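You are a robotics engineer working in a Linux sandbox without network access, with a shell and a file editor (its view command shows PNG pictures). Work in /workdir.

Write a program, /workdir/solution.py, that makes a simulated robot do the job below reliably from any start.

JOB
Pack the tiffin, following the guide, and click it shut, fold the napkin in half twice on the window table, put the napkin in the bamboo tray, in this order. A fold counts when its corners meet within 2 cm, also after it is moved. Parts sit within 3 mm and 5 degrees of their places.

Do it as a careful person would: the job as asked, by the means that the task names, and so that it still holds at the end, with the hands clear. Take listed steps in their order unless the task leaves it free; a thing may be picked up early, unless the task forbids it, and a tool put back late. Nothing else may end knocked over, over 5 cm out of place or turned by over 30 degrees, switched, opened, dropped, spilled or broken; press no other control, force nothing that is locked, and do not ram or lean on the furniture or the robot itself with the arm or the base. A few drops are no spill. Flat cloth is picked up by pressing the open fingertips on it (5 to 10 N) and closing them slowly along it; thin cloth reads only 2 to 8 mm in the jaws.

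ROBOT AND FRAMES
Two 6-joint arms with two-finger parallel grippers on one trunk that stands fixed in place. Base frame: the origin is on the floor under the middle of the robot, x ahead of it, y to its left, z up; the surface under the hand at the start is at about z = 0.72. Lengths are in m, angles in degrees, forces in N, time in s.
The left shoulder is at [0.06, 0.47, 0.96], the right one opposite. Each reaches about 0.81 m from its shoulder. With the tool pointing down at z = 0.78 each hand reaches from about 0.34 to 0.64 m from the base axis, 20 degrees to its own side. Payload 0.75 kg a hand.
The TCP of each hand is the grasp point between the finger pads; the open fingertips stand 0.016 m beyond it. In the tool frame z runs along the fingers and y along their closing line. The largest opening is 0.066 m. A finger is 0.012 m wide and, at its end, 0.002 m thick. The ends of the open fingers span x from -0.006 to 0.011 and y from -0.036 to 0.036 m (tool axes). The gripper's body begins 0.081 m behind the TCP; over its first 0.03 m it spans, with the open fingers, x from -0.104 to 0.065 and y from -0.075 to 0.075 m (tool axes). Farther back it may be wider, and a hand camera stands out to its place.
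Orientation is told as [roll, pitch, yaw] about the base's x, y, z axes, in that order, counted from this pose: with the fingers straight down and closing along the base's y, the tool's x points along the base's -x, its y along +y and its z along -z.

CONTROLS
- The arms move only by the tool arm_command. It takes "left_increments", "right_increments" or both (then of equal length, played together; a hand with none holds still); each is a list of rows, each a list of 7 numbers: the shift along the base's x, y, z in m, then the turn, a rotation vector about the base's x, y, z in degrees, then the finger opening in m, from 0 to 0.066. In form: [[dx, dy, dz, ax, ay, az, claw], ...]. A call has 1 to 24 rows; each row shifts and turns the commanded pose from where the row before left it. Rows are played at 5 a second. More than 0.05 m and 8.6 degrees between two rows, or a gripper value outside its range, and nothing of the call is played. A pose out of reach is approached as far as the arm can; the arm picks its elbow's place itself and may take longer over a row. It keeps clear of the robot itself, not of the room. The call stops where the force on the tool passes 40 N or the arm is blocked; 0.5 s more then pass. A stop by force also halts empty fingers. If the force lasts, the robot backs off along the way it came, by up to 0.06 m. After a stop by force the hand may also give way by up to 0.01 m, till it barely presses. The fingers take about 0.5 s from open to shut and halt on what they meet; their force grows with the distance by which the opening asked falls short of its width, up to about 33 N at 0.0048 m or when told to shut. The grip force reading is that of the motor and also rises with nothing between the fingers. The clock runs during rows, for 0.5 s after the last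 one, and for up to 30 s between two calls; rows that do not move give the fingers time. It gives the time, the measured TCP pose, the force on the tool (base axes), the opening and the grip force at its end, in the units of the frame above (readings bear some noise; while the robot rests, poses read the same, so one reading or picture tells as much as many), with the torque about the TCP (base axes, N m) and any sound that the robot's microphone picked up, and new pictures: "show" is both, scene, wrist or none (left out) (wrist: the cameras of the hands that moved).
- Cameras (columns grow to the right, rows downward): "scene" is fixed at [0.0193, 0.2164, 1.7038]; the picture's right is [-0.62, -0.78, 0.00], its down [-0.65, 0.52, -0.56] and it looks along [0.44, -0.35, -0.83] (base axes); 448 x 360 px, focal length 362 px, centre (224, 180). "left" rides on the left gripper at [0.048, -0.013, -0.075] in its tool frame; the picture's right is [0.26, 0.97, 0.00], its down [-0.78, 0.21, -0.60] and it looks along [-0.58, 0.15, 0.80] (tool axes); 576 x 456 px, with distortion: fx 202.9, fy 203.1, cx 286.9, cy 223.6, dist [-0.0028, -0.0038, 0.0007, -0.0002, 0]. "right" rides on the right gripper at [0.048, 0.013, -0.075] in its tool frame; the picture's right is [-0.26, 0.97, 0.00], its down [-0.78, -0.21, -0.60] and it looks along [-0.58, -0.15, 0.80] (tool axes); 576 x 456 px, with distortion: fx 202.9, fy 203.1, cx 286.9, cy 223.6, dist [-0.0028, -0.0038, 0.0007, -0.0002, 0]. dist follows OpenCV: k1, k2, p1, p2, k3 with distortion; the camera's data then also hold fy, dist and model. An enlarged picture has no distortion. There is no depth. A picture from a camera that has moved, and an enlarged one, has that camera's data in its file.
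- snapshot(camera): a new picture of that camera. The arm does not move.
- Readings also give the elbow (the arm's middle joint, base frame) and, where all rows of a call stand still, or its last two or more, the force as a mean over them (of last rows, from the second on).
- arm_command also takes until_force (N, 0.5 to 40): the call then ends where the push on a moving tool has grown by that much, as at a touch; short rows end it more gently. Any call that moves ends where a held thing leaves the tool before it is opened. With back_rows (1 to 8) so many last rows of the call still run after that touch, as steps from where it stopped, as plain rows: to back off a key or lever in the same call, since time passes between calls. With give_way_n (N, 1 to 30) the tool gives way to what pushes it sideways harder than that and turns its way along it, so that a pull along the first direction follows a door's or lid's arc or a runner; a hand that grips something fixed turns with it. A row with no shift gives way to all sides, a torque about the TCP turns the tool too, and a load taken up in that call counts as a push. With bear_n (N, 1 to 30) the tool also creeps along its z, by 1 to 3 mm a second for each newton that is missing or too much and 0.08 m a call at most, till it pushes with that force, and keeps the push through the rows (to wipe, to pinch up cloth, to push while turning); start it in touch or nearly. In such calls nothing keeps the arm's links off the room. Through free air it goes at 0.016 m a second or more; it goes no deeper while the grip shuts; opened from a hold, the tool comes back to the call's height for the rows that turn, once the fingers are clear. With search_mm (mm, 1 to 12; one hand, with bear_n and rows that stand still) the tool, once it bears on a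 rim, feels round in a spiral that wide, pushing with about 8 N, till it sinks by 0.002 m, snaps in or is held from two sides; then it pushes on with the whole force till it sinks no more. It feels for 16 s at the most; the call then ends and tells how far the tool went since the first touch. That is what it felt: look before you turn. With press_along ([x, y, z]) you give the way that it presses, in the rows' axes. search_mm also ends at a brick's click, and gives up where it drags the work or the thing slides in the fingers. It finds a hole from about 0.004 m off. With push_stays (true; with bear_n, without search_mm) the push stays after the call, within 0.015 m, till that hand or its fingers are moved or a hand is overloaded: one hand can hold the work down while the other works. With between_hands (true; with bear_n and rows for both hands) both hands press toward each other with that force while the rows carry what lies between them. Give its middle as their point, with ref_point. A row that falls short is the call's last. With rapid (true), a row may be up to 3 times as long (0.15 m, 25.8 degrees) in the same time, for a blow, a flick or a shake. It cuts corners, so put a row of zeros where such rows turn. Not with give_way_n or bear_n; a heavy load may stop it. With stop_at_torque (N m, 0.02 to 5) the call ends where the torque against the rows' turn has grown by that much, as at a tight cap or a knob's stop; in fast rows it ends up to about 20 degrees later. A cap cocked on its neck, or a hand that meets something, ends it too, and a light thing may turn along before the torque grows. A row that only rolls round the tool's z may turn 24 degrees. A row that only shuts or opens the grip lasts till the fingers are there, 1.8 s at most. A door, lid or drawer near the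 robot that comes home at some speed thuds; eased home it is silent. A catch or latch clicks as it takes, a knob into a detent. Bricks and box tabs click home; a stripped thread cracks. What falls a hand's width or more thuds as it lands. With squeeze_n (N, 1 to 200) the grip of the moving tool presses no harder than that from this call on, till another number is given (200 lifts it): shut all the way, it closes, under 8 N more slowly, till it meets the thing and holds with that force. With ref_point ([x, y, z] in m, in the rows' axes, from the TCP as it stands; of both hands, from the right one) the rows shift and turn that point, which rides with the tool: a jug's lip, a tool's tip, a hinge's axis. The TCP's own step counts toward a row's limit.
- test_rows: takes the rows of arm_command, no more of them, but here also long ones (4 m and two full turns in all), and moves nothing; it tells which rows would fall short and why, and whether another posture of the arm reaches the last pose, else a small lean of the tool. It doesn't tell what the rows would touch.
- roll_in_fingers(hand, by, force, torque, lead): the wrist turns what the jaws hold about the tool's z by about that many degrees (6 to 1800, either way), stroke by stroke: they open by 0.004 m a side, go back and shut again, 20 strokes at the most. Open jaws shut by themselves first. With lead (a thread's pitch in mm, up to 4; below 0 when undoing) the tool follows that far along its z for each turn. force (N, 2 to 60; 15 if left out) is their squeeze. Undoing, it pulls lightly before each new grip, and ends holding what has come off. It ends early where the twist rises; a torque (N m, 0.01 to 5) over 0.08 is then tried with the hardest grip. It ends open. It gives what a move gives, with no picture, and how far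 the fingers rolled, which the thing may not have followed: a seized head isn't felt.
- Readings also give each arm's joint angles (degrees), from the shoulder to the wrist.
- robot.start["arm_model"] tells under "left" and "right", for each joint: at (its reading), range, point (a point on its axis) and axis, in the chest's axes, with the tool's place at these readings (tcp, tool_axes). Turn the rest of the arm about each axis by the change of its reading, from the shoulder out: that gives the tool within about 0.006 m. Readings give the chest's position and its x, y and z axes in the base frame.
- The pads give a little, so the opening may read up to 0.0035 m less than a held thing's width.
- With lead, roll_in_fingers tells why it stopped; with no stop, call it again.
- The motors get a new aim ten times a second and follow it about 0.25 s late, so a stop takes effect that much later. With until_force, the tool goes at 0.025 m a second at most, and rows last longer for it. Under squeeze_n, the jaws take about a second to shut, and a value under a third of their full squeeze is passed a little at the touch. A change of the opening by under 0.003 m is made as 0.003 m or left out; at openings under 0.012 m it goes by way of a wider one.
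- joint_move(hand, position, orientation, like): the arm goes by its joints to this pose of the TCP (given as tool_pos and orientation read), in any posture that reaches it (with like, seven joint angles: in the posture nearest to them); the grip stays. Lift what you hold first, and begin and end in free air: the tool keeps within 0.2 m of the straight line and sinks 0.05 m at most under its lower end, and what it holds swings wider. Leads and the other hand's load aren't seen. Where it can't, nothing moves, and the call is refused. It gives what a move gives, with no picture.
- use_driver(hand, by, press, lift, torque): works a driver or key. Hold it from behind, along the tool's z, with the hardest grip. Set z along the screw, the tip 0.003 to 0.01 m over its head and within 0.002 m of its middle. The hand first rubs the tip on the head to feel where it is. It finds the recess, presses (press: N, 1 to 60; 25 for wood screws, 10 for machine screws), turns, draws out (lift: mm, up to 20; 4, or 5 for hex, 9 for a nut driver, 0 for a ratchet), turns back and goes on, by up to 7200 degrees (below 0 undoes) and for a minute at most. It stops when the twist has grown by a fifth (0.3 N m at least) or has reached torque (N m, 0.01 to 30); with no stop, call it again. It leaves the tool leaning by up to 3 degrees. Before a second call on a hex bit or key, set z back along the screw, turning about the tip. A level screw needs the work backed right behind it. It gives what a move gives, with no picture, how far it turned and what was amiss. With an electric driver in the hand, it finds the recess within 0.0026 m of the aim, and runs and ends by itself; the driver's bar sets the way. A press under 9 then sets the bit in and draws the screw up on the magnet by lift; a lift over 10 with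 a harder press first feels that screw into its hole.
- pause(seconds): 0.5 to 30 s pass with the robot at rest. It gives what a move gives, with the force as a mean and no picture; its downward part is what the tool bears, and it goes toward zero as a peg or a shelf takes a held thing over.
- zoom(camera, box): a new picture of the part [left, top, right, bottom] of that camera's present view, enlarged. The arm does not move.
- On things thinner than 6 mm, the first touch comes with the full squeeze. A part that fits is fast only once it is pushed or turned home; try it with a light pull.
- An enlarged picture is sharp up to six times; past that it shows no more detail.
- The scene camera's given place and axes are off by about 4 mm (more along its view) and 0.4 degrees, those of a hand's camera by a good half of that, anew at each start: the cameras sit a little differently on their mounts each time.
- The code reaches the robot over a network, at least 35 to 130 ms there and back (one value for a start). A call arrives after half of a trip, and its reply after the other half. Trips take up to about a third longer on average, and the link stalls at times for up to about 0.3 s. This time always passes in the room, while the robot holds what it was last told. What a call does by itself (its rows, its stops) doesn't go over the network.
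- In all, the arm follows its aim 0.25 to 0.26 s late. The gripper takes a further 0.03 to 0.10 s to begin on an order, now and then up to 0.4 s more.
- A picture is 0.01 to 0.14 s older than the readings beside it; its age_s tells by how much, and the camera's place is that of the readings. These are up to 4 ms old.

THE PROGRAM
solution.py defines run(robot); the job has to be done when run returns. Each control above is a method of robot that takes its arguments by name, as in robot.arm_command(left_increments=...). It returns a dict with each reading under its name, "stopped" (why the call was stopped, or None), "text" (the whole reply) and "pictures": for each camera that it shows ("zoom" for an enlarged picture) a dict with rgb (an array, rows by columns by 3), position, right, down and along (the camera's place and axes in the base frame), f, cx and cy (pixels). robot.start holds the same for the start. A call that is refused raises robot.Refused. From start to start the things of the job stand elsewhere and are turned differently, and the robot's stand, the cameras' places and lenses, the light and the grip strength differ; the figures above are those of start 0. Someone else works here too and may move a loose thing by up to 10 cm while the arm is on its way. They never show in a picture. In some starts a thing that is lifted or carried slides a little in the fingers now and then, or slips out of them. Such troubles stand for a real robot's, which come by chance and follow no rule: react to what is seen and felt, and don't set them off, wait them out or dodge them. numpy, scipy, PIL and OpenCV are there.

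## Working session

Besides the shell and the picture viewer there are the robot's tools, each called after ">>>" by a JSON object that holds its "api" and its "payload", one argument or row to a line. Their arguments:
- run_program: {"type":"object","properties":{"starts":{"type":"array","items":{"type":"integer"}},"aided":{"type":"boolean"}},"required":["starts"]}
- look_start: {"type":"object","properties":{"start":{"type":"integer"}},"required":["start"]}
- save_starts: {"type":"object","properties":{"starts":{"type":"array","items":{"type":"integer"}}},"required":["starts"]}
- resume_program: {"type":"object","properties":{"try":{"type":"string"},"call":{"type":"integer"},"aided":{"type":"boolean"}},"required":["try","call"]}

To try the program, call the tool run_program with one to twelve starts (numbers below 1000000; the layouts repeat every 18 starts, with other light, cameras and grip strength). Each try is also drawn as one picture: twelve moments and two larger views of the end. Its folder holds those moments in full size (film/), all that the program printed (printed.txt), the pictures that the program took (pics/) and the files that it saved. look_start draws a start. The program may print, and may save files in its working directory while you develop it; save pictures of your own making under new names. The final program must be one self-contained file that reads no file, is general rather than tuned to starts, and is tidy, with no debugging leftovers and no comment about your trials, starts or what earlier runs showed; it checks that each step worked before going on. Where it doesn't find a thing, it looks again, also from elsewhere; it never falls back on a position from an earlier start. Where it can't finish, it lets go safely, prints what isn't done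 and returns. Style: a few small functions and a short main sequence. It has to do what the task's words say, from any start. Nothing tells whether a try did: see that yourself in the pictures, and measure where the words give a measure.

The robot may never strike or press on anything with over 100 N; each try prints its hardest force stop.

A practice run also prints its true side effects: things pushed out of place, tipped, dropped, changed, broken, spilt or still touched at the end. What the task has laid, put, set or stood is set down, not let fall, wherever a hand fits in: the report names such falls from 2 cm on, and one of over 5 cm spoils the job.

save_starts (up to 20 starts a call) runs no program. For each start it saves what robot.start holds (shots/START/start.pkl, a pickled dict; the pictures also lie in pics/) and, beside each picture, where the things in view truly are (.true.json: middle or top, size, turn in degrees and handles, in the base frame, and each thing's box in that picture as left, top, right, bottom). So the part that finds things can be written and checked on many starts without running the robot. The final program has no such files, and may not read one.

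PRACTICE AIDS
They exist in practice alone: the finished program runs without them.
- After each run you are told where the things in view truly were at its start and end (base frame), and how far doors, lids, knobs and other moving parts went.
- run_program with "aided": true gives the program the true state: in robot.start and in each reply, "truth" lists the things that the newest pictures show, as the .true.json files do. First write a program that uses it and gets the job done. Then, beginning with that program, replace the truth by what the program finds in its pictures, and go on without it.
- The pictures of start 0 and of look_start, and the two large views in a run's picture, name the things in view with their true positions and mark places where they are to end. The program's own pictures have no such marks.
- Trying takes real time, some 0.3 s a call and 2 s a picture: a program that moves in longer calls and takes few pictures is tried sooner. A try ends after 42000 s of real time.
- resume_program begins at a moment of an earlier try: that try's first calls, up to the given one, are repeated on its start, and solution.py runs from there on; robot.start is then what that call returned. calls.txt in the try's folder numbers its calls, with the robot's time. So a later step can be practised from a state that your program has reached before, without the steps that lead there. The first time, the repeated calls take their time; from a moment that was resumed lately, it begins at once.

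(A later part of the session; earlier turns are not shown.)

```bash
cd /workdir; cat src/10_head.py src/20_arm.py src/90_main.py; cat t_common.py t_h.py t55.py
```

```text
"""Pack the tiffin, fold the napkin twice and lay it in the bamboo tray."""
import re
from collections import namedtuple
from contextlib import suppress
from functools import cache
from itertools import product

import cv2
import numpy as np
from scipy.ndimage import map_coordinates
from scipy.optimize import least_squares
from scipy.spatial import cKDTree
from scipy.spatial.transform import Rotation

TABLE_Z, BOARD_Z, TRAY_FLOOR = 0.720, 0.729, 0.733
BOARD_HALF = np.array([0.165, 0.300])
OPEN = 0.066
TIP = np.array([0.004, 0.0, 0.016])            # the fingertips' middle, in tool axes
UP = np.array([0.0, 0.0, 1.0])
DOWN_POSE = np.diag([-1.0, 1.0, -1.0])


class Trouble(Exception):
    """A step that cannot be finished."""


class Mishap(Trouble):
    """Something went wrong, and the step may be tried again."""


# ---------------------------------------------------------------- geometry

def turn(vector):
    return Rotation.from_rotvec(vector).as_matrix()


def turn_between(a, b):
    """The rotation vector, in base axes, that takes orientation a to b."""
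    return Rotation.from_matrix(b @ a.T).as_rotvec()


def heading(angle):
    return np.array([np.cos(angle), np.sin(angle), 0.0])


def bearing(vector):
    return np.arctan2(vector[1], vector[0])


def wrap(angle, period=2 * np.pi):
    return (angle + period / 2) % period - period / 2


def unit(v):
    return v / np.linalg.norm(v, axis=-1, keepdims=True)


def limited(vector, most):
    return vector * most / max(most, np.linalg.norm(vector))


def at(point, z):
    return np.array([point[0], point[1], z])


def gap(a, b):
    """The distance between two points on the plan."""
    return float(np.hypot(a[0] - b[0], a[1] - b[1]))


def leaning(lean, toward):
    """The turn that swings a hand's fingertips by an angle toward a bearing."""
    return turn(lean * np.cross(heading(toward), UP))


def hand_pose(yaw, lean=0.0, toward=0.0):
    """Fingers down, turned by yaw, and then leant."""
    return leaning(lean, toward) @ turn(yaw * UP) @ DOWN_POSE


def tip_pose(tip, rot):
    """The pose of the TCP that puts the fingertips at tip."""
    return tip - rot @ TIP, rot

# ---------------------------------------------------------------- arms

class Arm:
    """One arm. Poses are true ones: the readings corrected by the calibrated joint offsets."""
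    JOINTS = [0, 1, 3, 4, 5, 6]
    FRICTION = np.radians([0.27, 0.60, 0.42, 0.12, 0.18, 0.22])   # command lead that starts a joint

    def __init__(self, robot, side):
        self.robot, self.side = robot, side
        model, chest = robot.start["arm_model"][side], np.array(robot.start["chest position"])
        self.zero = np.radians(model["at"])[self.JOINTS]
        self.limits = np.radians(model["range"])[self.JOINTS]
        self.points = np.array(model["point"])[self.JOINTS] + chest
        self.axes = unit(np.array(model["axis"])[self.JOINTS])
        self.tcp = np.array(model["tcp"]) + chest
        self.tool = Rotation.from_matrix(np.transpose(model["tool_axes"])).as_matrix()
        self.shoulder = self.points[1]
        self.offsets, self.mount, self.lead = np.zeros(6), np.zeros(6), np.zeros(6)
        self.opening = OPEN
        self.read(robot.start)

    def forward(self, q):
        """Tool position, orientation and Jacobian at joint angles q."""
        rot, shift, axes, points = np.eye(3), np.zeros(3), [], []
        for axis, point, step in zip(self.axes, self.points, turn(self.axes * (q - self.zero)[:, None])):
            axes.append(rot @ axis)
            points.append(rot @ point + shift)
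            shift, rot = rot @ (point - step @ point) + shift, rot @ step
        pos = rot @ self.tcp + shift
        return pos, rot @ self.tool, np.hstack([np.cross(axes, pos - points), axes]).T

    def inverse(self, pos, rot, q):
        for _ in range(30):
            p, r, jac = self.forward(q)
            error = np.r_[pos - p, turn_between(r, rot)]
            if np.abs(error).max() < 2e-5:
                return q
            step = np.linalg.solve(jac.T @ jac + 1e-5 * np.eye(6), jac.T @ error)
            q = q + step / max(1.0, np.abs(step).max() / 0.4)
        return None

    def read(self, reply):
        self.reply = reply
        rot = Rotation.from_euler("xyz", reply[f"{self.side}_orientation"], degrees=True).as_matrix()
        q = np.radians(reply[f"{self.side}_joint angles"])[self.JOINTS]
        pos, model_rot, jac = self.forward(q)
        error = np.r_[reply[f"{self.side}_tool_pos"] - pos, turn_between(model_rot, rot @ DOWN_POSE)]
        weight = np.array([1, 1, 1, 0.1, 0.1, 0.1])
        self.q = q + np.linalg.lstsq(np.vstack([jac * weight[:, None], 0.1 * np.eye(6)]),
                                     np.r_[error * weight, np.zeros(6)], rcond=None)[0]
        self.width, self.squeeze = reply[f"{self.side}_width"], reply[f"{self.side}_grip_force"]
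        self.force = np.array(reply[f"{self.side}_ft_force"])

    @property
    def pos(self):
        return self.forward(self.q + self.offsets)[0]

    @property
    def rot(self):
        return self.forward(self.q + self.offsets)[1]

    @property
    def tip(self):
        """The middle between the fingertips."""
        return self.pos + self.rot @ TIP

    def spare(self, q):
        """How far the joints are from the ends of their ranges."""
        return (np.ptp(self.limits, axis=1) / 2 - np.abs(q - self.offsets - self.limits.mean(1))).min()

    def trace(self, poses):
        """Joint readings along a list of poses, or None if the arm cannot follow them."""
        path = [self.q + self.offsets]
        for pos, rot in poses:
            path.append(self.inverse(pos, rot, path[-1]))
            if path[-1] is None or self.spare(path[-1]) < -0.15:
                return None
        return np.array(path[1:]) - self.offsets

    def line(self, pos, rot, step=0.03):
        """Poses on the straight way from here to a pose; the wrist rolls the way that its range allows."""
        p, r = self.pos, self.rot
        goal = self.posture(pos, rot)
        roll = 0.0 if goal is None else (goal - self.q - self.offsets)[5] * (self.axes[5] @ self.tool[:, 2])
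        spin = turn_between(r @ turn(roll * UP), rot)
        angle = np.linalg.norm(spin + roll * r[:, 2]) if abs(roll) < 0.3 else np.linalg.norm(spin) + abs(roll)
        count = int(max(np.linalg.norm(pos - p) / step, angle / np.radians(7))) + 1
        return [(p + (pos - p) * k, turn(spin * k) @ r @ turn(roll * k * UP)) for k in np.arange(1, count + 1) / count]

    def posture(self, pos, rot, margin=0.03):
        """The joint angles, elbow up and wrist bent, that reach a pose with this much to spare; or None."""
        q = np.array([0.0, 0.3, 1.5, 0.0, 1.2, 0.0])
        q[0] = self.axes[0, 2] * bearing(pos - 0.2 * rot[:, 2] - self.shoulder)
        _, near, jac = self.forward(q)
        q[5] = turn_between(near, rot) @ jac[3:, 5]
        q = self.inverse(pos, rot, q)
        if q is None:
            return None
        q[5] = wrap(q[5])
        return q if self.spare(q) > margin and q[4] > 0.15 else None

    def reaching(self, tip, rot, toward=None):
        """The pose with the fingertips at tip, leant from rot toward a bearing no more than the reach asks."""
        toward = bearing(tip - self.shoulder) if toward is None else toward
        for lean in np.arange(0, 1.0, 0.04):
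            pose = tip_pose(tip, leaning(lean, toward) @ rot)
            q = self.posture(*pose, margin=0.1)
            if q is not None and q[2] > 0.7:
                return pose
        return tip_pose(tip, rot)

    def rows(self, path):
        """Increments along a joint path, each joint led by its friction; and the last aim."""
        last, rows = self.q, []
        pos, rot, _ = self.forward(last + self.lead)
        for q in path:
            self.lead = np.clip(self.lead + 8 * (q - last), -self.FRICTION, self.FRICTION)
            p, r, _ = self.forward(q + self.lead)
            shift, spin = limited(p - pos, 0.049), limited(turn_between(rot, r), 0.148)
            rows.append([*shift, *np.degrees(spin), self.opening])
            last, pos, rot = q, pos + shift, turn(spin) @ rot
        return rows, last + self.lead

    def follow(self, poses, **options):
        return follow({self: poses}, **options)

    def move(self, pos, rot=None, step=0.03, within=None, **options):
        """Go straight to a pose; with `within`, correct until the TCP is that near."""
        rot = self.rot if rot is None else rot
        self.follow(self.line(pos, rot, step), **options)
        for _ in range(6 if within else 0):
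            if np.linalg.norm(self.pos - pos) < within:
                break
            self.follow(self.line(pos, rot, step))
        return self.reply

    def grip(self, opening, rows=1, **options):
        """Take the fingers to an opening in so many rows."""
        start, self.opening = min(self.width, OPEN), opening
        return play({self: [[0] * 6 + [w] for w in np.linspace(start, opening, rows + 1)[1:]]}, **options)


def play(rows, **options):
    """Play the rows of one arm, or of both at once; "short" tells after which row an arm fell short."""
    arms = list(rows)
    for first in range(0, len(rows[arms[0]]), 24):
        increments = {f"{arm.side}_increments": rows[arm][first:first + 24] for arm in arms}
        reply = arms[0].robot.arm_command(**increments, **options)
        short = re.search(r"out of reach.*?row (\d+)", reply["text"])
        reply["short"] = short and first + int(short[1])
        if reply["stopped"] or short:
            break
    for arm in arms:
        arm.read(reply)
    return reply


def follow(poses, **options):
    """Take one arm, or both in step, through closely spaced poses."""
    plans = {}
    for arm, way in poses.items():
        path = arm.trace(way)
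        if path is None:
            raise Mishap(f"the {arm.side} arm cannot reach {np.round(way[-1][0], 3)}")
        plans[arm] = arm.rows(path)
    reply = play({arm: rows for arm, (rows, _) in plans.items()}, **options)
    for arm, (_, aim) in plans.items():
        arm.lead = np.clip(aim - arm.q, -1.3 * arm.FRICTION, 1.3 * arm.FRICTION) * (not reply["stopped"] and not reply["short"])
    if reply["stopped"]:
        raise Mishap(reply["stopped"])
    if reply["short"] and len(poses) > 1 and any(np.linalg.norm(arm.pos - way[reply["short"] - 1][0]) > 0.015 for arm, way in poses.items()):
        raise Mishap("the hands cannot keep in step")
    if reply["short"] and reply["short"] < len(way):
        return follow({arm: way[reply["short"]:] for arm, way in poses.items()}, **options)
    return reply


def sweep(ways, step=0.02):
    """Take one arm, or both in step, through poses that may lie far apart."""
    last, poses = [(arm.pos, arm.rot) for arm in ways], {arm: [] for arm in ways}
    for goals in zip(*ways.values()):
        legs = [(pos, rot, goal[0] - pos, turn_between(rot, goal[1])) for (pos, rot), goal in zip(last, goals)]
        count = 1 + int(max(max(np.linalg.norm(shift) / step, np.linalg.norm(spin) / 0.11) for *_, shift, spin in legs))
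        for arm, (pos, rot, shift, spin) in zip(ways, legs):
            poses[arm] += [(pos + shift * k, turn(spin * k) @ rot) for k in np.arange(1, count + 1) / count]
        last = goals
    return follow(poses)


def settle(goals, within=0.002):
    """Bring one hand, or both, to rest at poses."""
    for _ in range(5):
        sweep({arm: [goal] for arm, goal in goals.items()})
        if all(np.linalg.norm(arm.pos - pos) < within for arm, (pos, _) in goals.items()):
            break


# ---------------------------------------------------------------- the job

def run(robot):
    left, right = Arm(robot, "left"), Arm(robot, "right")
    undone = ["pack the tiffin", "fold the napkin twice", "put the napkin in the tray"]
    try:
        park(left)
        bench, views = take_stock(right)
        pack_tiffin(bench)
        undone.pop(0)
        calibrate_both(left, bench, views)
        near = bench.board[0] - TABLE_EDGE
        box = fold_napkin(left, right, near)
        undone.pop(0)
        fetch_napkin(left, right, box, near)
        stow_napkin(bench)
    except (Trouble, robot.Refused) as trouble:
        print(f"Not done: {'; '.join(undone)} ({trouble})")
    for arm in (left, right):
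        retire(arm)

import pickle, os
np.set_printoptions(suppress=True,precision=3,linewidth=200)
NAME={'laddoo sweet':'laddoo','roti roll':'roti','red tiffin tin':'red tin','green tiffin tin':'green tin','yellow rice tin':'yellow tin','tiffin lid':'lid','bamboo tray':'tray'}
D=np.radians
class Dev:
    def __init__(s,robot,state=None):
        s.robot=robot; s.T=[]; s.log=[]; s.last=''
        if hasattr(robot,'arm_command'):
            inner=robot.arm_command
            def logged(**o):
                r=inner(**o); odd=[l for l in r['text'].split('\n') if l.strip() and not l.startswith(('left_','right_','chest','t:','heard: snap','left joints allow','right joints allow','stops so far'))]
                if odd and odd[0][:25]!=s.last and 'joint 2 at its end' not in odd[0]: print('  !! t=%.1f'%r['t'],[l[:110] for l in odd])
                s.last=odd[0][:25] if odd else s.last
                return r
            robot.arm_command=logged
        if state:
            st=pickle.load(open(state,'rb')); now=robot.start; robot.start=dict(now,arm_model=st['model']); s.T=st['T']; s.board=st['board']
        s.R,s.L=Arm(robot,'right'),Arm(robot,'left'); s.note(robot.start)
        if state: s.R.offsets,s.R.mount=st['R']; s.L.offsets,s.L.mount=st['L']; s.R.opening=st.get('opening',OPEN)
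    def note(s,r):
        new=r.get('truth',[]); s.T=[o for o in s.T if o['name'] not in [n['name'] for n in new]]+new
    def look(s,arm=None,tag=''):
        arm=arm or s.R; r=s.robot.snapshot(camera=arm.side); s.note(r); s.log.append(dict(tag=tag,side=arm.side,q=arm.q.copy(),width=arm.width,pic=r['pictures'][arm.side],truth=r.get('truth'))); return View(r['pictures'][arm.side],arm)
    def scene(s,P=None,half=0.1):
        if P is None: r=s.robot.snapshot(camera='scene')
        else:
            s.sv=v=View(s.robot.snapshot(camera='scene')['pictures']['scene']) if not hasattr(s,'sv') else s.sv; u=v.project(np.array(P)); h=half*v.f/np.linalg.norm(v.pos-P)
            r=s.robot.zoom(camera='scene',box=[max(0,u[0]-h*1.25),max(0,u[1]-h),min(448,u[0]+h*1.25),min(360,u[1]+h)])
        s.note(r); return r
    def true(s,name): return [o for o in s.T if name in (NAME.get(o['name']),o['name']) and o['name']!='tray']
    def show(s,name): print('   truth',name,[(o['centre'],o.get('yaw'),o.get('tilt')) for o in s.true(name)])
    def thing(s,o):
        tb=s.true('blue board')[0]; k=NAME[o['name']]
        p=on_board(s.board,(at(o['centre'],0)-at(tb['centre'],0))@turn(D(tb['yaw']+90)*UP)); p[2]=o['foot_top_z'][0]+SHAPES[k].height
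        return Thing(k,p,D(o['yaw']+90))
    def calib(s):
        R=s.R; b=find_board([View(s.robot.start['pictures']['scene'])]); V=[]
        for dx,dy,z,yaw,lean,w in [(0.02,0.17,0.98,0,-15,.066),(0.02,-0.12,0.98,0,-15,.04),(-0.03,-0.12,0.92,-70,0,.066),(-0.03,-0.02,0.92,-100,0,.04),(-0.05,0.05,0.92,80,0,.066),(0.02,0.2,0.9,20,0,.04)]:
            R.opening=w; R.move(at(b[:2]+[dx,dy],z),hand_pose(D(yaw),D(lean),D(yaw))); V.append(s.look(tag='survey'))
        s.board=calibrate(V,b); s.V=V
    def st(s,tag='',arm=None):
        A=arm or s.R; r=A.reply; print(tag,'pos',(A.pos*1e3).round(1),'tilt',np.degrees(A.rot[:2,2]).round(1),'F',A.force,'w',A.width,'gf',r[A.side+'_grip_force'],r['stopped'],[l for l in r['text'].split('\n') if not l.startswith(('left','right','chest','t:'))])
    def save(s):
        pickle.dump(dict(model=s.robot.start['arm_model'],T=s.T,board=s.board if hasattr(s,'board') else None,R=(s.R.offsets,s.R.mount),L=(s.L.offsets,s.L.mount),log=s.log,opening=s.R.opening),open('state.pkl','wb'))
def corners(d):
    return np.array(d.true('napkin')[0]['own_corners'])
def nap(d,tag=''):
    if not d.true('napkin'): return
    o=d.true('napkin')[0]; print('   nap',tag,(np.array(o['own_corners'])*1e3).round().astype(int).tolist(),o['top_z'],o['lies_open'])
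def calibL(d):
    L,R=d.L,d.R; V=list(d.V)
    for x,y,z,yaw in [(0.36,0.0,0.9,-90),(0.36,0.04,0.92,40)]:
        R.move(*R.reaching(np.array([x,y,z]),hand_pose(D(yaw)))); V.append(d.look(R,tag='right'))
    R.move(np.array([.3,-.42,.95]),hand_pose(0))
    for x,y,z,yaw,lean,w in [(0.36,0.02,0.96,-90,0,.066),(0.45,0.06,0.9,-120,0,.04),(0.33,-0.06,0.92,-50,15,.066),(0.33,0.08,0.95,0,0,.04),(0.38,0.12,0.86,70,0,.066)]:
        L.opening=w; L.move(np.array([x,y,z]),hand_pose(D(yaw),D(lean),D(yaw))); V.append(d.look(L,tag='left'))
    d.board=calibrate(V,d.board)
def mine(d,p):
    tb=d.true('blue board')[0]; p=np.array(p,float)
    return on_board(d.board,(p-at(tb['centre'],0))@turn(D(tb['yaw']+90)*UP))

def P(x,y,z): return np.array([x,y,z],float)
X,Y=P(1,0,0),P(0,1,0)
def shot(d,tag,pic=True):
    if pic: d.scene(P(.38,-.05,.75),.25)
    nap(d,tag); print('     L',(d.L.tip*1e3).round(),d.L.width,'R',(d.R.tip*1e3).round(),d.R.width,d.L.reply['stopped'] or d.R.reply['stopped'] or '')
def hook(d):
    def look(arm):
        v=d.look(arm); nap(d); return v
    globals()['look']=look
DRY=bool(os.environ.get('DRY'))
def hooks(d):
    L,R=d.L,d.R; d.ims=[]; d.stage=1; m=lambda v:str((np.array(v)*1e3).round().astype(int).tolist()).replace(' ',''); p=lambda *a:print(*a,end=' ')
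    def add(im,tag):
        im=cv2.resize(im[...,::-1].clip(0,255).astype(np.uint8),(280,224)); cv2.putText(im,tag,(3,14),0,.5,(255,0,0),2); d.ims.append(im); n=(len(d.ims)+4)//5
        cv2.imwrite('m.png',np.vstack([np.hstack((d.ims+[d.ims[0]*0]*5)[5*i:5*i+5]) for i in range(n)]))
    def cam(A,tag): add(d.look(A,tag).rgb[20:360,75:500],tag)
    def pic(tag,h=.12): add(d.scene(at(corners(d).mean(0),.74),h)['pictures']['zoom']['rgb'],tag)
    def mx(): c=corners(d); return round(1e3*max(np.linalg.norm(u-q) for u in c for q in c))
    def pairs(way):
        c=corners(d); B=np.array([heading(way),heading(way+np.pi/2)]); i=np.argsort(c@heading(way)); a,b=sorted(i[:2]),sorted(i[2:]); d.order=(a,b)
        return m([B@(c[a[1]]-c[a[0]]),B@(c[b[1]]-c[b[0]])])
    def four(way):
        c=corners(d); B=np.array([heading(way),heading(way+np.pi/2),UP]); a,b=getattr(d,'order',([0,3],[1,2])); return m((c[a]-c[b].mean(0))@B.T)
    def dbg(tag,*a):
        if DRY:
            if tag in('face','back','far','set','up','folded','mishap','passed','laid','stowed'): print(tag,*['%s %s q%s l%d'%(A.side[0],m(A.tip),np.degrees(A.q).round().astype(int),np.degrees(np.arccos(-A.rot[2,2]))) for A in (L,R)],a if tag=='mishap' else '')
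            return
        if tag=='survey': return p('box',*([m(a[0].middle[:2]),round(np.degrees(a[0].angle))] if d.stage!=2 else []),m(a[0].sides))
        if tag=='hover': return np.linalg.norm(list(a[0].values()))>.008 and p('hov',m([v[:2] for v in a[0].values()]))
        if tag=='pressed': return p(''.join('%s%+.0f'%(A.side[0],v*1e3) for A,v in a[0].items()))
        if tag=='shut': return p('w',*['%.1f'%(A.width*1e3) for A in a[0]])
        if tag=='level': return 0 and p('~'+''.join('%s%+.1f/%+.1f'%(A.side[0],np.degrees(v),np.degrees(A.rot[2,1]-v)) for A,v in zip(*a)))
        if tag=='gathered': return p('<%s%+.0f,%.0f,n%d>'%(a[0].side[0],(a[1]+a[2])/2*1e3,(.032+a[2]-a[1])*1e3,a[3]))
        if tag=='see': return (cam(a[1],a[0]),p(a[0],'M%d'%mx())) if len(a)>1 else None
        if tag=='hang': d.look(L); c=corners(d); return p('hang',m([c[1,2]-c[2,2],c[0,2]-c[3,2]]))
        if tag=='table': return p('table',m(a[0][1]),'%.1f %.0f'%(np.degrees(a[1]),a[2]))
        if tag=='slid': return p('slid',m(a[0][:2]))
        if tag=='face': cam(L,tag); c=corners(d); return p('face %.1f'%(L.width*1e3),'M%d'%mx() if d.stage>2 else m([(L.tip-mine(d,u))@L.rot[:,2] for u in c if gap(u,L.tip)<.08]))
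        if tag=='passed': cam(R,tag); return p('passed %.1f'%(R.width*1e3),'M%d'%mx())
        if tag=='laid': cam(R,tag); return p('laid M%d'%mx())
        if tag=='stowed': d.look(R); pic('tray',.16); return print('TRAY',four(a[0]),'MAX',mx(),m((np.array(d.true('napkin')[0]['centre'])-d.true('bamboo tray')[0]['centre'])),d.true('napkin')[0]['lies_open'],'t=%.0f'%R.reply['t'])
        if tag=='in tray': return print('in tray',m(a[0].sides),m(a[1][:2]))
        if tag=='back': return p('back',pairs(a[1]))
        if tag=='drawn': return p('d%+.0f'%(a[0]*1e3))
        if tag=='end': return p('end',m(a[0]))
        if tag=='far': c=corners(d); d.k=c[:,2].argsort()[:2]; d.c=c[d.k].mean(0); return p('far',m(a[0][:2]),round(np.degrees(a[1])),'d%.0f'%((a[0]-L.tip)@heading(a[1])*1e3))
        if tag=='set': cam(L,tag); return p('moved',m((corners(d)[d.k].mean(0)-d.c)[:2]),'b%.0f'%np.degrees(-L.rot[:,2]@heading(a[1])),'set',four(a[1]))
        if tag=='up': a[0] is L and cam(L,tag); return a[0] is L and p('up',four(a[1]))
        if tag=='folded': d.stage=3; cam(L,tag); return print('\n  F2',four(a[1]),'MAX',mx())
        if tag=='raised': cam(R,tag); return p('w%.1f'%(R.width*1e3),*([four(np.pi/2)] if d.stage==3 else []))
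        if tag=='entry':
            t=mine(d,d.true('bamboo tray')[0]['centre']); return p('tray',m((t-a[0].pos)[:2]),'%.2f'%a[0].support)
        if tag=='mishap':
            pic(tag,.2); d.mishaps=getattr(d,'mishaps',0)+1
            if d.mishaps>globals().get('RETRIES',0): raise Trouble('stop')
            return
        if tag=='left':
            d.look(R if d.stage==3 else L)
            if d.stage==1: pic('fold1',.18); print('\n  F1',pairs(a[0]+np.pi/2))
            d.stage+=1
    d.cam=cam
    def look(arm): return d.look(arm)
    globals().update(DEBUG=dbg,look=look)
    if DRY:
        y=float(os.environ.get('YAW',0)); bx=lambda p,s,a:Box(p,np.array(s),a,turn(a*UP).T[:2]); d.boxes=[bx(P(*eval(os.environ.get('AT','.4,.07')),.72),(.26,.26),y),bx(P(.417,.01,.72),(.13,.26),FIRST_WAY+y/3),bx(P(.365,.195,.72),(.13,.13),D(125)),bx(P(.36,-.32,.72),(.13,.13),0),bx(P(.36,-.28,.72),(.13,.13),0)]
        class Fake:
            def __init__(s,*a): s.points=np.array([[.438,.17]])
            def box(s,n): return d.boxes[0]
            def recentre(s,b): return b.middle
        def srv(arm,guess,inner=survey):
            b=d.boxes[0]; print('survey',m(guess),m(b.middle)); r=inner(arm,b.middle); d.boxes.pop(0); return r
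        globals().update(survey=srv,Cloth=Fake,stripes=lambda *a:0,good_ridge=lambda *a:True,hem=lambda *a:0,weave=lambda v,p,w:w,table_edge=lambda arm:(arm.move(*arm.reaching(P(.38,.28,.9),hand_pose(0))),(P(.45,float(os.environ.get('Y',.3)),TABLE_Z),0))[1])
def resumed(robot,folder):
    import glob
    VAR=eval(open('/workdir/var.txt').read()); k=int(open('/workdir/k.txt').read()); open('/workdir/k.txt','w').write(str(k+1)); V=VAR[k%len(VAR)]; globals().update(V)
    r=robot.snapshot(camera='scene'); f='/workdir/runs/%s/state.pkl'%globals().get('FROM',folder)
    d=Dev(robot,f); d.note(r); hooks(d)
    for A in (d.L,d.R): A.opening=A.width*(A.width>.005)
    return d
def run(robot):
    d=Dev(robot); L,R=d.L,d.R; hooks(d)
    try:
        park(L)
        if DRY: park(R); near=float(os.environ.get('NEAR',.21)); bench=Bench(R,P(near+.22,-.47,0)); bench.things=[Thing('tray',P(*eval(os.environ.get('TRAY','.36,-.28')),.749),0)]; globals().update(inspect=lambda b,t:look_down(b,t.pos,.8))
        else:
            bench,views=take_stock(R); calibrate_both(L,bench,views); d.board=bench.board; near=bench.board[0]-TABLE_EDGE; print('near %.3f'%near,end=' ')
        fetch_napkin(L,R,fold_napkin(L,R,near),near); stow_napkin(bench)
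        for A in (L,R): retire(A)
    except Trouble as e: print('TROUBLE',e)
    finally: d.save()
```

```bash
cd /workdir; for d in runs/172_* runs/171_*; do echo "== $d"; grep -A3 ' F2' $d/printed.txt | cut -c1-420; done
```

```text
== runs/172_start69
  F2 [[2,2,1],[4,-2,1]] MAX 6
box [372,168] 123 [130,133] slid [0,-1] face 2.7 M7 before M8 passed 2.8 M7 tray [-1,0] 0.92 laid M11 TRAY [[-2,1,2],[2,-2,2]] MAX 6 [1,8,-1] 0.26 t=450
in tray [129,130] [-3,-8]
== runs/172_start70
  F2 [[-4,0,2],[-2,0,1]] MAX 6
box [382,154] 125 [131,132] slid [5,-8] slid [0,1] face 2.6 M9 before M10 passed 2.9 M11 tray [2,-5] 0.94 laid M18 TRAY [[-11,2,2],[-3,-2,2]] MAX 12 [4,8,-2] 0.27 t=464
in tray [130,135] [-6,-10]
== runs/172_start75
  F2 [[-7,8,1],[-3,5,1]] MAX 11
box [386,142] 130 [129,136] slid [0,-1] face 2.8 M15 before M16 passed 3.2 M16 tray [-1,-1] 0.91 laid M10 TRAY [[-8,5,2],[-4,2,2]] MAX 10 [1,1,-1] 0.28 t=425
in tray [131,131] [-3,-2]
== runs/172_start76
  F2 [[-5,-1,1],[-1,-2,1]] MAX 8
box [401,148] 118 [134,133] slid [2,-3] face 2.8 M10 before M9 passed 3.2 M9 tray [-1,-4] 0.98 laid M15 TRAY [[-11,2,2],[-8,1,2]] MAX 13 [-7,-3,-2] 0.26 t=398
in tray [128,136] [5,0]
== runs/172_start77
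  F2 [[-2,-2,3],[0,13,1]] MAX 24
box [379,151] 118 [130,136] slid [1,-7] slid [11,-3] slid [3,-5] napkin: the napkin does not slide to the table's edge; trying again
TROUBLE stop
== runs/172_start78
  F2 [[-15,4,4],[-3,-5,1]] MAX 17
box [375,146] 121 [133,135] slid [0,-1] face 2.7 M15 before M16 passed 3.1 M16 tray [0,-5] 0.98 laid M18 TRAY [[-16,2,2],[-3,-7,2]] MAX 16 [5,7,-2] 0.27 t=417
in tray [130,134] [-7,-9]
== runs/172_start79
  F2 [[-2,2,2],[1,2,0]] MAX 6
box [392,154] 114 [132,134] slid [-2,1] face 3.2 M25 before M22 passed 2.9 M23 tray [1,-4] 0.87 laid M22 TRAY [[0,7,3],[5,4,3]] MAX 20 [5,7,-2] 0.27 t=419
in tray [131,133] [-7,-9]
== runs/172_start80
  F2 [[-5,3,1],[-3,1,1]] MAX 7
box [365,164] 126 [132,133] slid [0,-1] face 2.8 M9 before M8 passed 3.1 M8 tray [1,-4] 0.83 laid M14 TRAY [[-8,2,2],[-4,-2,2]] MAX 9 [6,6,-2] 0.27 t=419
in tray [130,133] [-9,-8]
== runs/172_start82
  F2 [[3,-3,3],[6,-5,2]] MAX 12
box [421,155] 111 [133,134] slid [8,-26] slid [8,-1] face 4.3 M31 before M29 passed 2.7 M27 tray [2,-3] 0.98 laid M23 TRAY [[-7,0,10],[2,0,8]] MAX 15 [-4,4,-2] 0.29 t=443
in tray [134,135] [4,-4]
== runs/172_start83
  F2 [[-8,5,1],[-5,1,1]] MAX 9
box [408,163] 121 [134,136] slid [-10,2] face 3.5 M13 before M11 passed 2.7 M10 tray [1,-5] 0.76 laid M18 TRAY [[-11,3,2],[-6,-4,3]] MAX 12 [-2,6,-2] 0.27 t=407
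in tray [130,135] [-1,-8]
== runs/171_start66
  F2 [[-7,9,0],[-2,-1,1]] MAX 12
box [377,148] 132 [127,135] table 301 0.5 13 slid [-1,7] face 2.7 M15 before M16 passed 2.7 M14 tray [-1,-4] 0.96 laid M13 TRAY [[-7,4,1],[0,-5,2]] MAX 12 [5,12,-2] 0.27 t=956
in tray [132,130] [-7,-13]
== runs/171_start67
  F2 [[-1,7,1],[2,5,1]] MAX 9
box [378,175] 125 [129,136] table 297 0.0 6 slid [-3,-1] face 2.8 M12 before M13 passed 2.8 M9 tray [-1,-5] 0.98 laid M14 TRAY [[-4,0,3],[1,2,2]] MAX 5 [3,8,-2] 0.26 t=1014
in tray [131,130] [-4,-8]
== runs/171_start68
  F2 [[2,-4,1],[3,-6,1]] MAX 8
box [371,154] 125 [130,134] table 352 1.0 6 slid [8,0] face 2.8 M7 before M9 passed 2.8 M9 tray [-3,-5] 0.93 laid M22 TRAY [[1,-6,2],[7,-10,2]] MAX 13 [3,4,-2] 0.27 t=955
in tray [131,131] [-5,-4]
== runs/171_start69
  F2 [[3,7,2],[8,5,2]] MAX 12
box [405,159] 135 [123,141] table 348 0.5 15 slid [4,-2] face 30.7 M14   !! t=901.9 ['stopped in row 3 (left hand): the force on the tool passed its limit at 46 N (the readings are from after the ']
napkin: stopped in row 3 (left hand): the force on the tool passed its limit at 46 N (the readings are from after the stop); the commanded pose is now the measured one; trying again
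  !! t=903.8 ['stopped in row 1 (left hand): the force on the tool changed by as much as was asked; the commanded pose now li']
== runs/171_start70
  F2 [[-10,7,15],[-2,13,1]] MAX 24
box [374,148] 122 [131,141] table 300 1.0 10 slid [4,-6] slid [4,5] face 2.6 M23 before M24 passed 2.9 M24 tray [1,-5] 0.93 laid M22 TRAY [[-18,13,0],[-4,11,1]] MAX 27 [4,8,-2] 0.29 t=883
in tray [139,132] [-4,-9]
== runs/171_start71
  F2 [[-5,14,1],[0,7,1]] MAX 16
box [383,168] 116 [130,139] table 298 1.0 8 slid [-7,8] face 3.2 M17 before M16 passed 2.5 M15 tray [0,-6] 0.90 laid M16 TRAY [[-10,12,1],[-2,5,2]] MAX 18 [5,12,-1] 0.26 t=1070
in tray [131,130] [-7,-12]
== runs/171_start72
  F2 [[-5,3,1],[-3,1,1]] MAX 7
box [389,158] 112 [133,133] table 298 0.0 16 slid [2,-1] face 2.8 M10 before M12 passed 2.8 M12 tray [-1,-5] 0.91 laid M9 TRAY [[-8,3,1],[-4,-2,2]] MAX 9 [2,1,-2] 0.27 t=876
in tray [129,133] [-4,-2]
== runs/171_start73
  F2 [[7,-5,1],[7,-10,1]] MAX 13
box [368,157] 127 [130,132] table 349 1.0 8 slid [1,0] face 2.7 M11 before M11 passed 3.2 M12 tray [0,-4] 0.98 laid M21 TRAY [[2,-5,2],[5,-13,2]] MAX 15 [2,10,-2] 0.27 t=968
in tray [132,131] [-5,-11]
== runs/171_start74
  F2 [[1,2,1],[4,1,1]] MAX 6
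box [393,159] 123 [131,134] table 350 1.0 8 slid [-9,-1] face 3.0 M8 before M7 passed 2.7 M8 tray [1,-3] 0.96 laid M23 TRAY [[0,-1,4],[3,0,2]] MAX 4 [0,3,-2] 0.27 t=1163
in tray [130,130] [-2,-3]
== runs/171_start81
  F2 [[1,-1,0],[2,-12,1]] MAX 13
box [373,152] 127 [130,135] table 352 0.5 7 slid [-2,2] face 2.7 M14 before M13 passed 3.1 M13 tray [2,-2] 0.96 laid M14 TRAY [[-6,-1,2],[0,-13,2]] MAX 14 [6,5,-2] 0.27 t=1046
in tray [132,130] [-9,-5]
```

```bash
cd /workdir; cp src/70_napkin.py old/70_napkin_R.py; python3 - <<'E'
p='src/70_napkin.py'; s=open(p).read()
s=s.replace("for slack in (-0.002, 0.005, 0.007):","for slack, droop in ((-0.002, 0.004), (0.004, 0.007), (0.006, 0.009)):")
s=s.replace("""        if -0.003 < (corner - goal) @ out < 0.008:
            return corner, way
""","""        if -droop < (miss := (corner - goal) @ out) < 0.008:          # an end that droops looks shorter than it is
            return corner + max(0, -0.002 - miss) * out, way
""")
s=s.replace("STUB + 0.009","STUB + 0.007")
s=s.replace("beside(far, way, -0.01 - height, inward)               #","beside(far, way, -0.008 - height, inward)              #")
open(p,'w').write(s)
E
sed -n 288,305p src/70_napkin.py; cat src/30_view.py src/40_calib.py; cat runs/172_start77/printed.txt | head -3
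```

```text
    start, spin = at(np.mean([arm.tip for arm in poses], 0), TABLE_Z), wrap(toward - ahead)
    holds = {arm: (at(arm.tip - start + 0.002 * unit(at(arm.tip - start, 0)), 0), rot) for arm, (_, rot) in poses.items()}
    (begin, _, lean), *slope = [(end + way * heading(toward) + height * UP, spin, lean) for way, height, lean in BRUSH]
    settle(carry(holds, ahead, [(start + 0.03 * UP, 0, 0)]), 0.003)
    DEBUG("lifted", holds)
    carry(holds, ahead, [(at(start + (begin - start) * k, begin[2]), spin * k, lean * k) for k in (0, 0.25, 0.5, 0.75, 1, 1, 1)])
    DEBUG("hang", toward)
    settle(carry(holds, ahead, slope, 0.012), 0.004)
    DEBUG("down", toward)
    let_go(poses, toward)
    DEBUG("left", toward)


def let_go(arms, toward):
    """Open the fingers a little, and tip the ridge over forward on the way up."""
    for arm in arms:
        arm.opening = 0.02
    play({arm: [[0] * 6 + [w] for w in (0.012, 0.02)] for arm in arms})

# ---------------------------------------------------------------- pictures

# One finger in tool axes, y counted outward from the jaw's face: its outline, and the
# three straight edges that the hand camera sees against the room.
FINGER_PARTS = ([(0.009, 0, 0.016), (-0.001, 0, 0.016), (0.009, 0.002, 0.016),
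                 (-0.023, 0.004, -0.055), (0.019, 0.003, -0.036), (0.019, 0.021, -0.036)],
                [(x, y, z) for x, z in ((0.021, -0.04), (0.0255, -0.045), (0.026, -0.06)) for y in (0.003, 0.027)]
                + [(-0.021, 0.004, -0.05), (-0.018, 0.005, -0.078), (0.018, 0.028, -0.074)])
FINGER_EDGES = np.array([[(-0.0011, -0.0006, 0.0144), (-0.0209, 0.0045, -0.0447)],
                         [(0.0087, -0.0003, 0.0153), (-0.0005, -0.0007, 0.0144)],
                         [(0.0083, 0.0018, 0.0155), (0.0170, 0.0168, -0.0247)]])


def finger_points(points, side, width):
    return (np.asarray(points) + [0, width / 2, 0]) * [1, side, 1]


class View:
    """A picture without distortion, and the true place of its camera."""

    def __init__(self, picture, arm=None):
        self.f, self.middle = picture["f"], np.array([picture["cx"], picture["cy"]]) - 0.5
        rgb = np.asarray(picture["rgb"], np.float32)
        if picture.get("dist") is not None:
            lens = [np.array([[self.f, 0, self.middle[0]], [0, fy, self.middle[1]], [0, 0, 1]])
                    for fy in (picture.get("fy", self.f), self.f)]
            rgb = cv2.undistort(rgb, lens[0], np.array(picture["dist"], float), None, lens[1])
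        self.rgb = cv2.GaussianBlur(rgb, (0, 0), 0.7)
        self.pos = np.array(picture["position"], float)
        self.rot = Rotation.from_matrix(np.transpose([picture[k] for k in ("right", "down", "along")])).as_matrix()
        self.free = np.zeros(rgb.shape[:2], np.float32)
        self.free[3:-3, 3:-3] = 1
        self.layers = np.dstack([self.tints(), 0.5 * self.warmth(), 0.25 * np.log(self.light() + 20)])
        self.arm = arm
        if arm:
            self.q, self.width = arm.q, arm.width
            pos, rot, _ = arm.forward(self.q)
            self.seat = (self.pos - pos) @ rot, rot.T @ self.rot
            self.place(arm.offsets, arm.mount)
            for side in (-1, 1):
                for part in FINGER_PARTS:
                    self.hide(self.from_tool(finger_points(part, side, self.width)), self.f / 50)

    def place(self, offsets, mount):
        self.tcp, self.tool, _ = self.arm.forward(self.q + offsets)
        self.pos = self.tcp + self.tool @ (self.seat[0] + mount[:3])
        self.rot = self.tool @ turn(mount[3:]) @ self.seat[1]

    def from_tool(self, points):
        return self.tcp + points @ self.tool.T

    def project(self, points):
        local = (points - self.pos) @ self.rot
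        return self.f * local[..., :2] / np.maximum(local[..., 2:], 1e-3) + self.middle

    def ground(self, pixels, z):
        """Where the rays of these pixels meet the level z."""
        flat = (np.asarray(pixels) - self.middle) / self.f
        rays = np.concatenate([flat, np.ones_like(flat[..., :1])], -1) @ self.rot.T
        return self.pos + rays * (z - self.pos[2]) / np.minimum(rays[..., 2:], -1e-3)

    def hide(self, points, margin=0):
        """Mark what lies behind the hull of these points as not seen."""
        hull = cv2.convexHull(np.int32(np.clip(self.project(points), -3000, 3000)))
        cv2.fillConvexPoly(self.free, hull, 0)
        cv2.polylines(self.free, [hull], True, 0, 1 + int(2 * margin))

    def light(self):
        return self.rgb.mean(2)

    def warmth(self):
        """From about -0.3 (the board) over 0 (steel) and 0.4 (wood) to 0.7 (a laddoo)."""
        return (self.rgb[..., 0] - self.rgb[..., 2]) / (self.rgb[..., 0] + self.rgb[..., 2] + 10)

    def tints(self):
        """Red against blue and green against both, in units of the light around."""
        red, green, blue = np.moveaxis(self.rgb, 2, 0)
        around = cv2.blur(self.light(), (31, 31)) + 30
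        return np.dstack([(red - blue) / around, (2 * green - red - blue) / around])


def look(arm):
    """A new view from a hand's camera."""
    return View(arm.robot.snapshot(camera=arm.side)["pictures"][arm.side], arm)


def sample(image, pixels):
    """An image's values at pixels of any shape; zero outside it."""
    if image.ndim == 3:
        return np.stack([sample(image[..., k], pixels) for k in range(image.shape[2])], -1)
    return map_coordinates(image, [pixels[..., 1], pixels[..., 0]], order=1)


def normals(pixels, inside):
    """Unit normals of a convex outline in a picture, pointing away from a pixel inside."""
    along = np.gradient(pixels, axis=0)
    across = unit(along[:, ::-1] * [1, -1] + 1e-9)
    return across * np.sign(((pixels - inside) * across).sum(1, keepdims=True))


def find_edges(image, pixels, outward, reach, least):
    """The steepest step within reach of each pixel along its normal, and whether it is clear.

    A grey image has to rise outward. In a view's layers any change counts, but growing light less.
    """
    steps = np.arange(-reach - 1.5, reach + 1.6, 0.5)
    profile = sample(image, pixels[:, None] + outward[:, None] * steps[:, None])
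    rise = profile[:, 4:] - profile[:, :-4]
    if rise.ndim == 3:
        rise[..., -1] = np.minimum(rise[..., -1], 0.4 * rise[..., -1])
        rise = np.linalg.norm(rise, axis=2)
    best, rows = rise[:, 1:-1].argmax(1) + 1, np.arange(len(pixels))
    before, peak, after = rise[rows, best - 1], rise[rows, best], rise[rows, best + 1]
    shift = steps[best + 2] + 0.25 * (after - before) / np.maximum(2 * peak - before - after, 1e-6)
    clear = (peak > least) & (peak >= np.maximum(before, after))
    return pixels + outward * np.where(clear, shift, 0)[:, None], clear


def finger_marks(view, reach):
    """Points on the fingers' edges in tool axes, the pixels that show them, and their normals."""
    points, found, across, light = [], [], [], view.light()
    for side in (-1, 1):
        inside = view.project(view.from_tool(finger_points((0.002, 0.003, -0.005), side, view.width)))
        for (a, b), count in zip(FINGER_EDGES, (10, 4, 10)):
            edge = finger_points(a + (b - a) * np.linspace(0.2, 0.8, count)[:, None], side, view.width)
            pixels = view.project(view.from_tool(edge))
            outward = normals(pixels, inside)
            pixels, clear = find_edges(np.sqrt(light), pixels, outward, reach, 1.0)
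            points.append(edge[clear]), found.append(pixels[clear]), across.append(outward[clear])
    return np.vstack(points), np.vstack(found), np.vstack(across)


# ---------------------------------------------------------------- calibration

class Plan:
    """A grid on the table; pictures are laid on it as seen from above."""

    def __init__(self, centre, half, cell):
        half = np.broadcast_to(half, 2)
        self.cell = cell
        self.xy = np.stack(np.meshgrid(*[c + np.arange(-h, h, cell) for c, h in zip(centre, half)], indexing="ij"), -1)

    def lay(self, view, image, z):
        """An image on this grid at level z, and where the view really sees it."""
        pixels = np.float32(view.project(np.dstack([self.xy, np.broadcast_to(z, self.xy.shape[:2])])))
        return [cv2.remap(np.float32(layer), pixels, None, cv2.INTER_LINEAR) for layer in (image, view.free)]

    def stencil(self, half, yaw=0.0):
        """Coordinates along and across a heading, on a patch of this grid."""
        steps = np.arange(-int(half / self.cell), int(half / self.cell) + 1) * self.cell
        x, y = np.meshgrid(steps, steps, indexing="ij")
        return x * np.cos(yaw) + y * np.sin(yaw), y * np.cos(yaw) - x * np.sin(yaw)

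    def best(self, score):
        index = np.unravel_index(score.argmax(), score.shape)
        return self.xy[index], float(score[index])


def mean_under(image, shape):
    return cv2.filter2D(np.float32(image), -1, np.float32(shape / np.abs(shape).sum()), borderType=cv2.BORDER_CONSTANT)


def find_board(views):
    """The board's x, y and turn, to a centimetre or so, or None."""
    plan, found = Plan((0.5, -0.3), (0.45, 0.8), 0.005), []
    warmth, seen = np.swapaxes([plan.lay(view, view.warmth(), BOARD_Z) for view in views], 0, 1)
    coldest = min(np.percentile(warmth[seen > 0.5], 1), -0.08)
    blue, wood = ((seen * mask).sum(0) / np.maximum(seen.sum(0), 1) for mask in (warmth < coldest / 4, warmth > 0.1))
    for yaw in np.radians(np.arange(-30, 31, 2)):
        along, across = plan.stencil(0.4, yaw)
        beyond = np.maximum(np.abs(along) - BOARD_HALF[0], np.abs(across) - BOARD_HALF[1])
        score = mean_under(blue - 0.1 * wood, beyond < 0) - mean_under(blue, (beyond > 0) & (beyond < 0.04))
        xy, value = plan.best(score)
        found.append((value, *xy, yaw))
    return np.array(max(found)[1:]) if max(found)[0] > 0.15 else None


def on_board(board, points):
    return points @ turn(board[2] * UP).T + at(board, 0)


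def board_marks(view, board, reach):
    """Points on the board's outline in its own axes, the pixels that show them, and their normals."""
    points, found, across = [], [], []
    warmth, tint, inside = view.warmth(), view.tints()[..., 0], view.project(at(board, BOARD_Z))
    camera = (view.pos - at(board, 0)) @ turn(board[2] * UP)
    for axis, side in ((0, -1), (0, 1), (1, -1), (1, 1)):
        along = np.arange(0.01 - BOARD_HALF[1 - axis], BOARD_HALF[1 - axis], 0.008)
        edge = np.full((len(along), 3), TABLE_Z if side * camera[axis] > BOARD_HALF[axis] else BOARD_Z)
        edge[:, axis], edge[:, 1 - axis] = side * BOARD_HALF[axis], along
        pixels = view.project(on_board(board, edge))
        outward = normals(pixels, inside)
        pixels, clear = find_edges(np.clip(warmth, -0.15, 0.15) if reach > 8 else tint, pixels, outward, reach, 0.1)
        for step in (-5, -3, 3, 5):
            beside = pixels + step * outward
            clear &= (np.sign(step) * sample(warmth, beside) > 0.04) & (sample(view.free, beside) > 0.5)
        points.append(edge[clear]), found.append(pixels[clear]), across.append(outward[clear])
    return np.vstack(points), np.vstack(found), np.vstack(across)


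def disc(radius):
    return cv2.getStructuringElement(cv2.MORPH_ELLIPSE, (2 * int(radius) + 1,) * 2)


def check_marks(view):
    """The pixels of the middles of the napkin's red checks."""
    plan = Plan((0.42, 0.1), 0.27, 0.001)
    rgb, seen = plan.lay(view, view.rgb, TABLE_Z)
    tone = cv2.GaussianBlur((rgb @ [1, -2, 1]) / (rgb.sum(2) + 20), (0, 0), 4)
    clear = cv2.erode(np.uint8(seen > 0.5), disc(11), borderValue=0) > 0
    i, j = np.nonzero(clear & (tone == cv2.dilate(tone, disc(10))) & (tone > np.maximum(0.08, cv2.erode(tone, disc(16)) + 0.06)))
    sides = np.array([[tone[i + 2, j], tone[i, j + 2]], [tone[i - 2, j], tone[i, j - 2]]])
    points = np.c_[plan.xy[i, j] + 0.001 * ((sides[0] - sides[1]) / (2 * tone[i, j] - sides.sum(0))).T, np.full(len(i), TABLE_Z)]
    return view.project(points[np.linalg.norm(points - view.pos, axis=1) < 2 * (view.pos[2] - TABLE_Z)])


def calibrate(views, board, reaches=(30, 20, 12, 6, 3, 3)):
    """Fit the arms' joint offsets, their cameras' mounts and the board's place to these views; give that place.

    They show the board's edges and the fingers; some also show the same checks of the napkin.
    """
    arms = list(dict.fromkeys(view.arm for view in views))
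    spread = np.r_[0.02, 0.02, 0.05, np.tile(np.r_[np.radians([1.5, 1.5, 1.5, 3, 3, 3]), [0.002] * 6], len(arms))]
    x = np.r_[board, *[np.r_[arm.offsets, arm.mount] for arm in arms]]
    first, readings = np.r_[board, np.zeros(len(x) - 3)], [view.arm.forward(view.q)[0] for view in views]

    def place(x):
        for arm, values in zip(arms, x[3:].reshape(-1, 2, 6)):
            arm.offsets, arm.mount = values
        for view in views:
            view.place(view.arm.offsets, view.arm.mount)
        return np.vstack([view.ground(pixels, TABLE_Z + 0.001)[:, :2] for view, pixels in zip(views, checks)])

    def misfit(x):
        spots = place(x)
        misses = [(spots[pairs[:, 0]] - spots[pairs[:, 1]]).ravel() / 0.005]
        for view, (rim, fingers) in zip(views, marks):
            for points, (_, pixels, outward) in ((on_board(x[:3], rim[0]), rim), (view.from_tool(fingers[0]), fingers)):
                misses.append(((view.project(points) - pixels) * outward).sum(1))
        miss, strays = np.concatenate(misses), np.ravel([view.tcp for view in views]) - np.ravel(readings)
        return np.r_[(x - first) / spread, strays / 0.006, miss / (1 + (8 * miss / reach) ** 2) ** 0.25]

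    for reach in reaches:
        checks = [check_marks(view) if reach < 8 and len(arms) > 1 else np.zeros((0, 2)) for view in views]
        pairs = cKDTree(place(x)).query_pairs(0.012, output_type="ndarray")
        marks = [(board_marks(view, x[:3], reach), finger_marks(view, min(reach, 12))) for view in views]
        x = least_squares(misfit, x, x_scale=spread, max_nfev=12).x
    place(x)
    return x[:3]
near 0.219 box [378,102] -7 [257,257] l-2r+1 w 3.2 2.6 <l-1,35,n0> <r-2,31,n0> hang [-16,-2] 
  F1 [[3,15],[2,10]]
box [126,262] table 301 0.5 9 slid [-9,5] face 1.6 [18,16] back [[8,12],[6,8]] end 2 w9.0 far [454,141] -59 d106 far [457,135] -65 d87 far [458,134] -65 d50 moved [2,-7] b13 set [[-20,0,28],[-22,14,22]] up [[-2,-2,3],[0,13,1]] 
```

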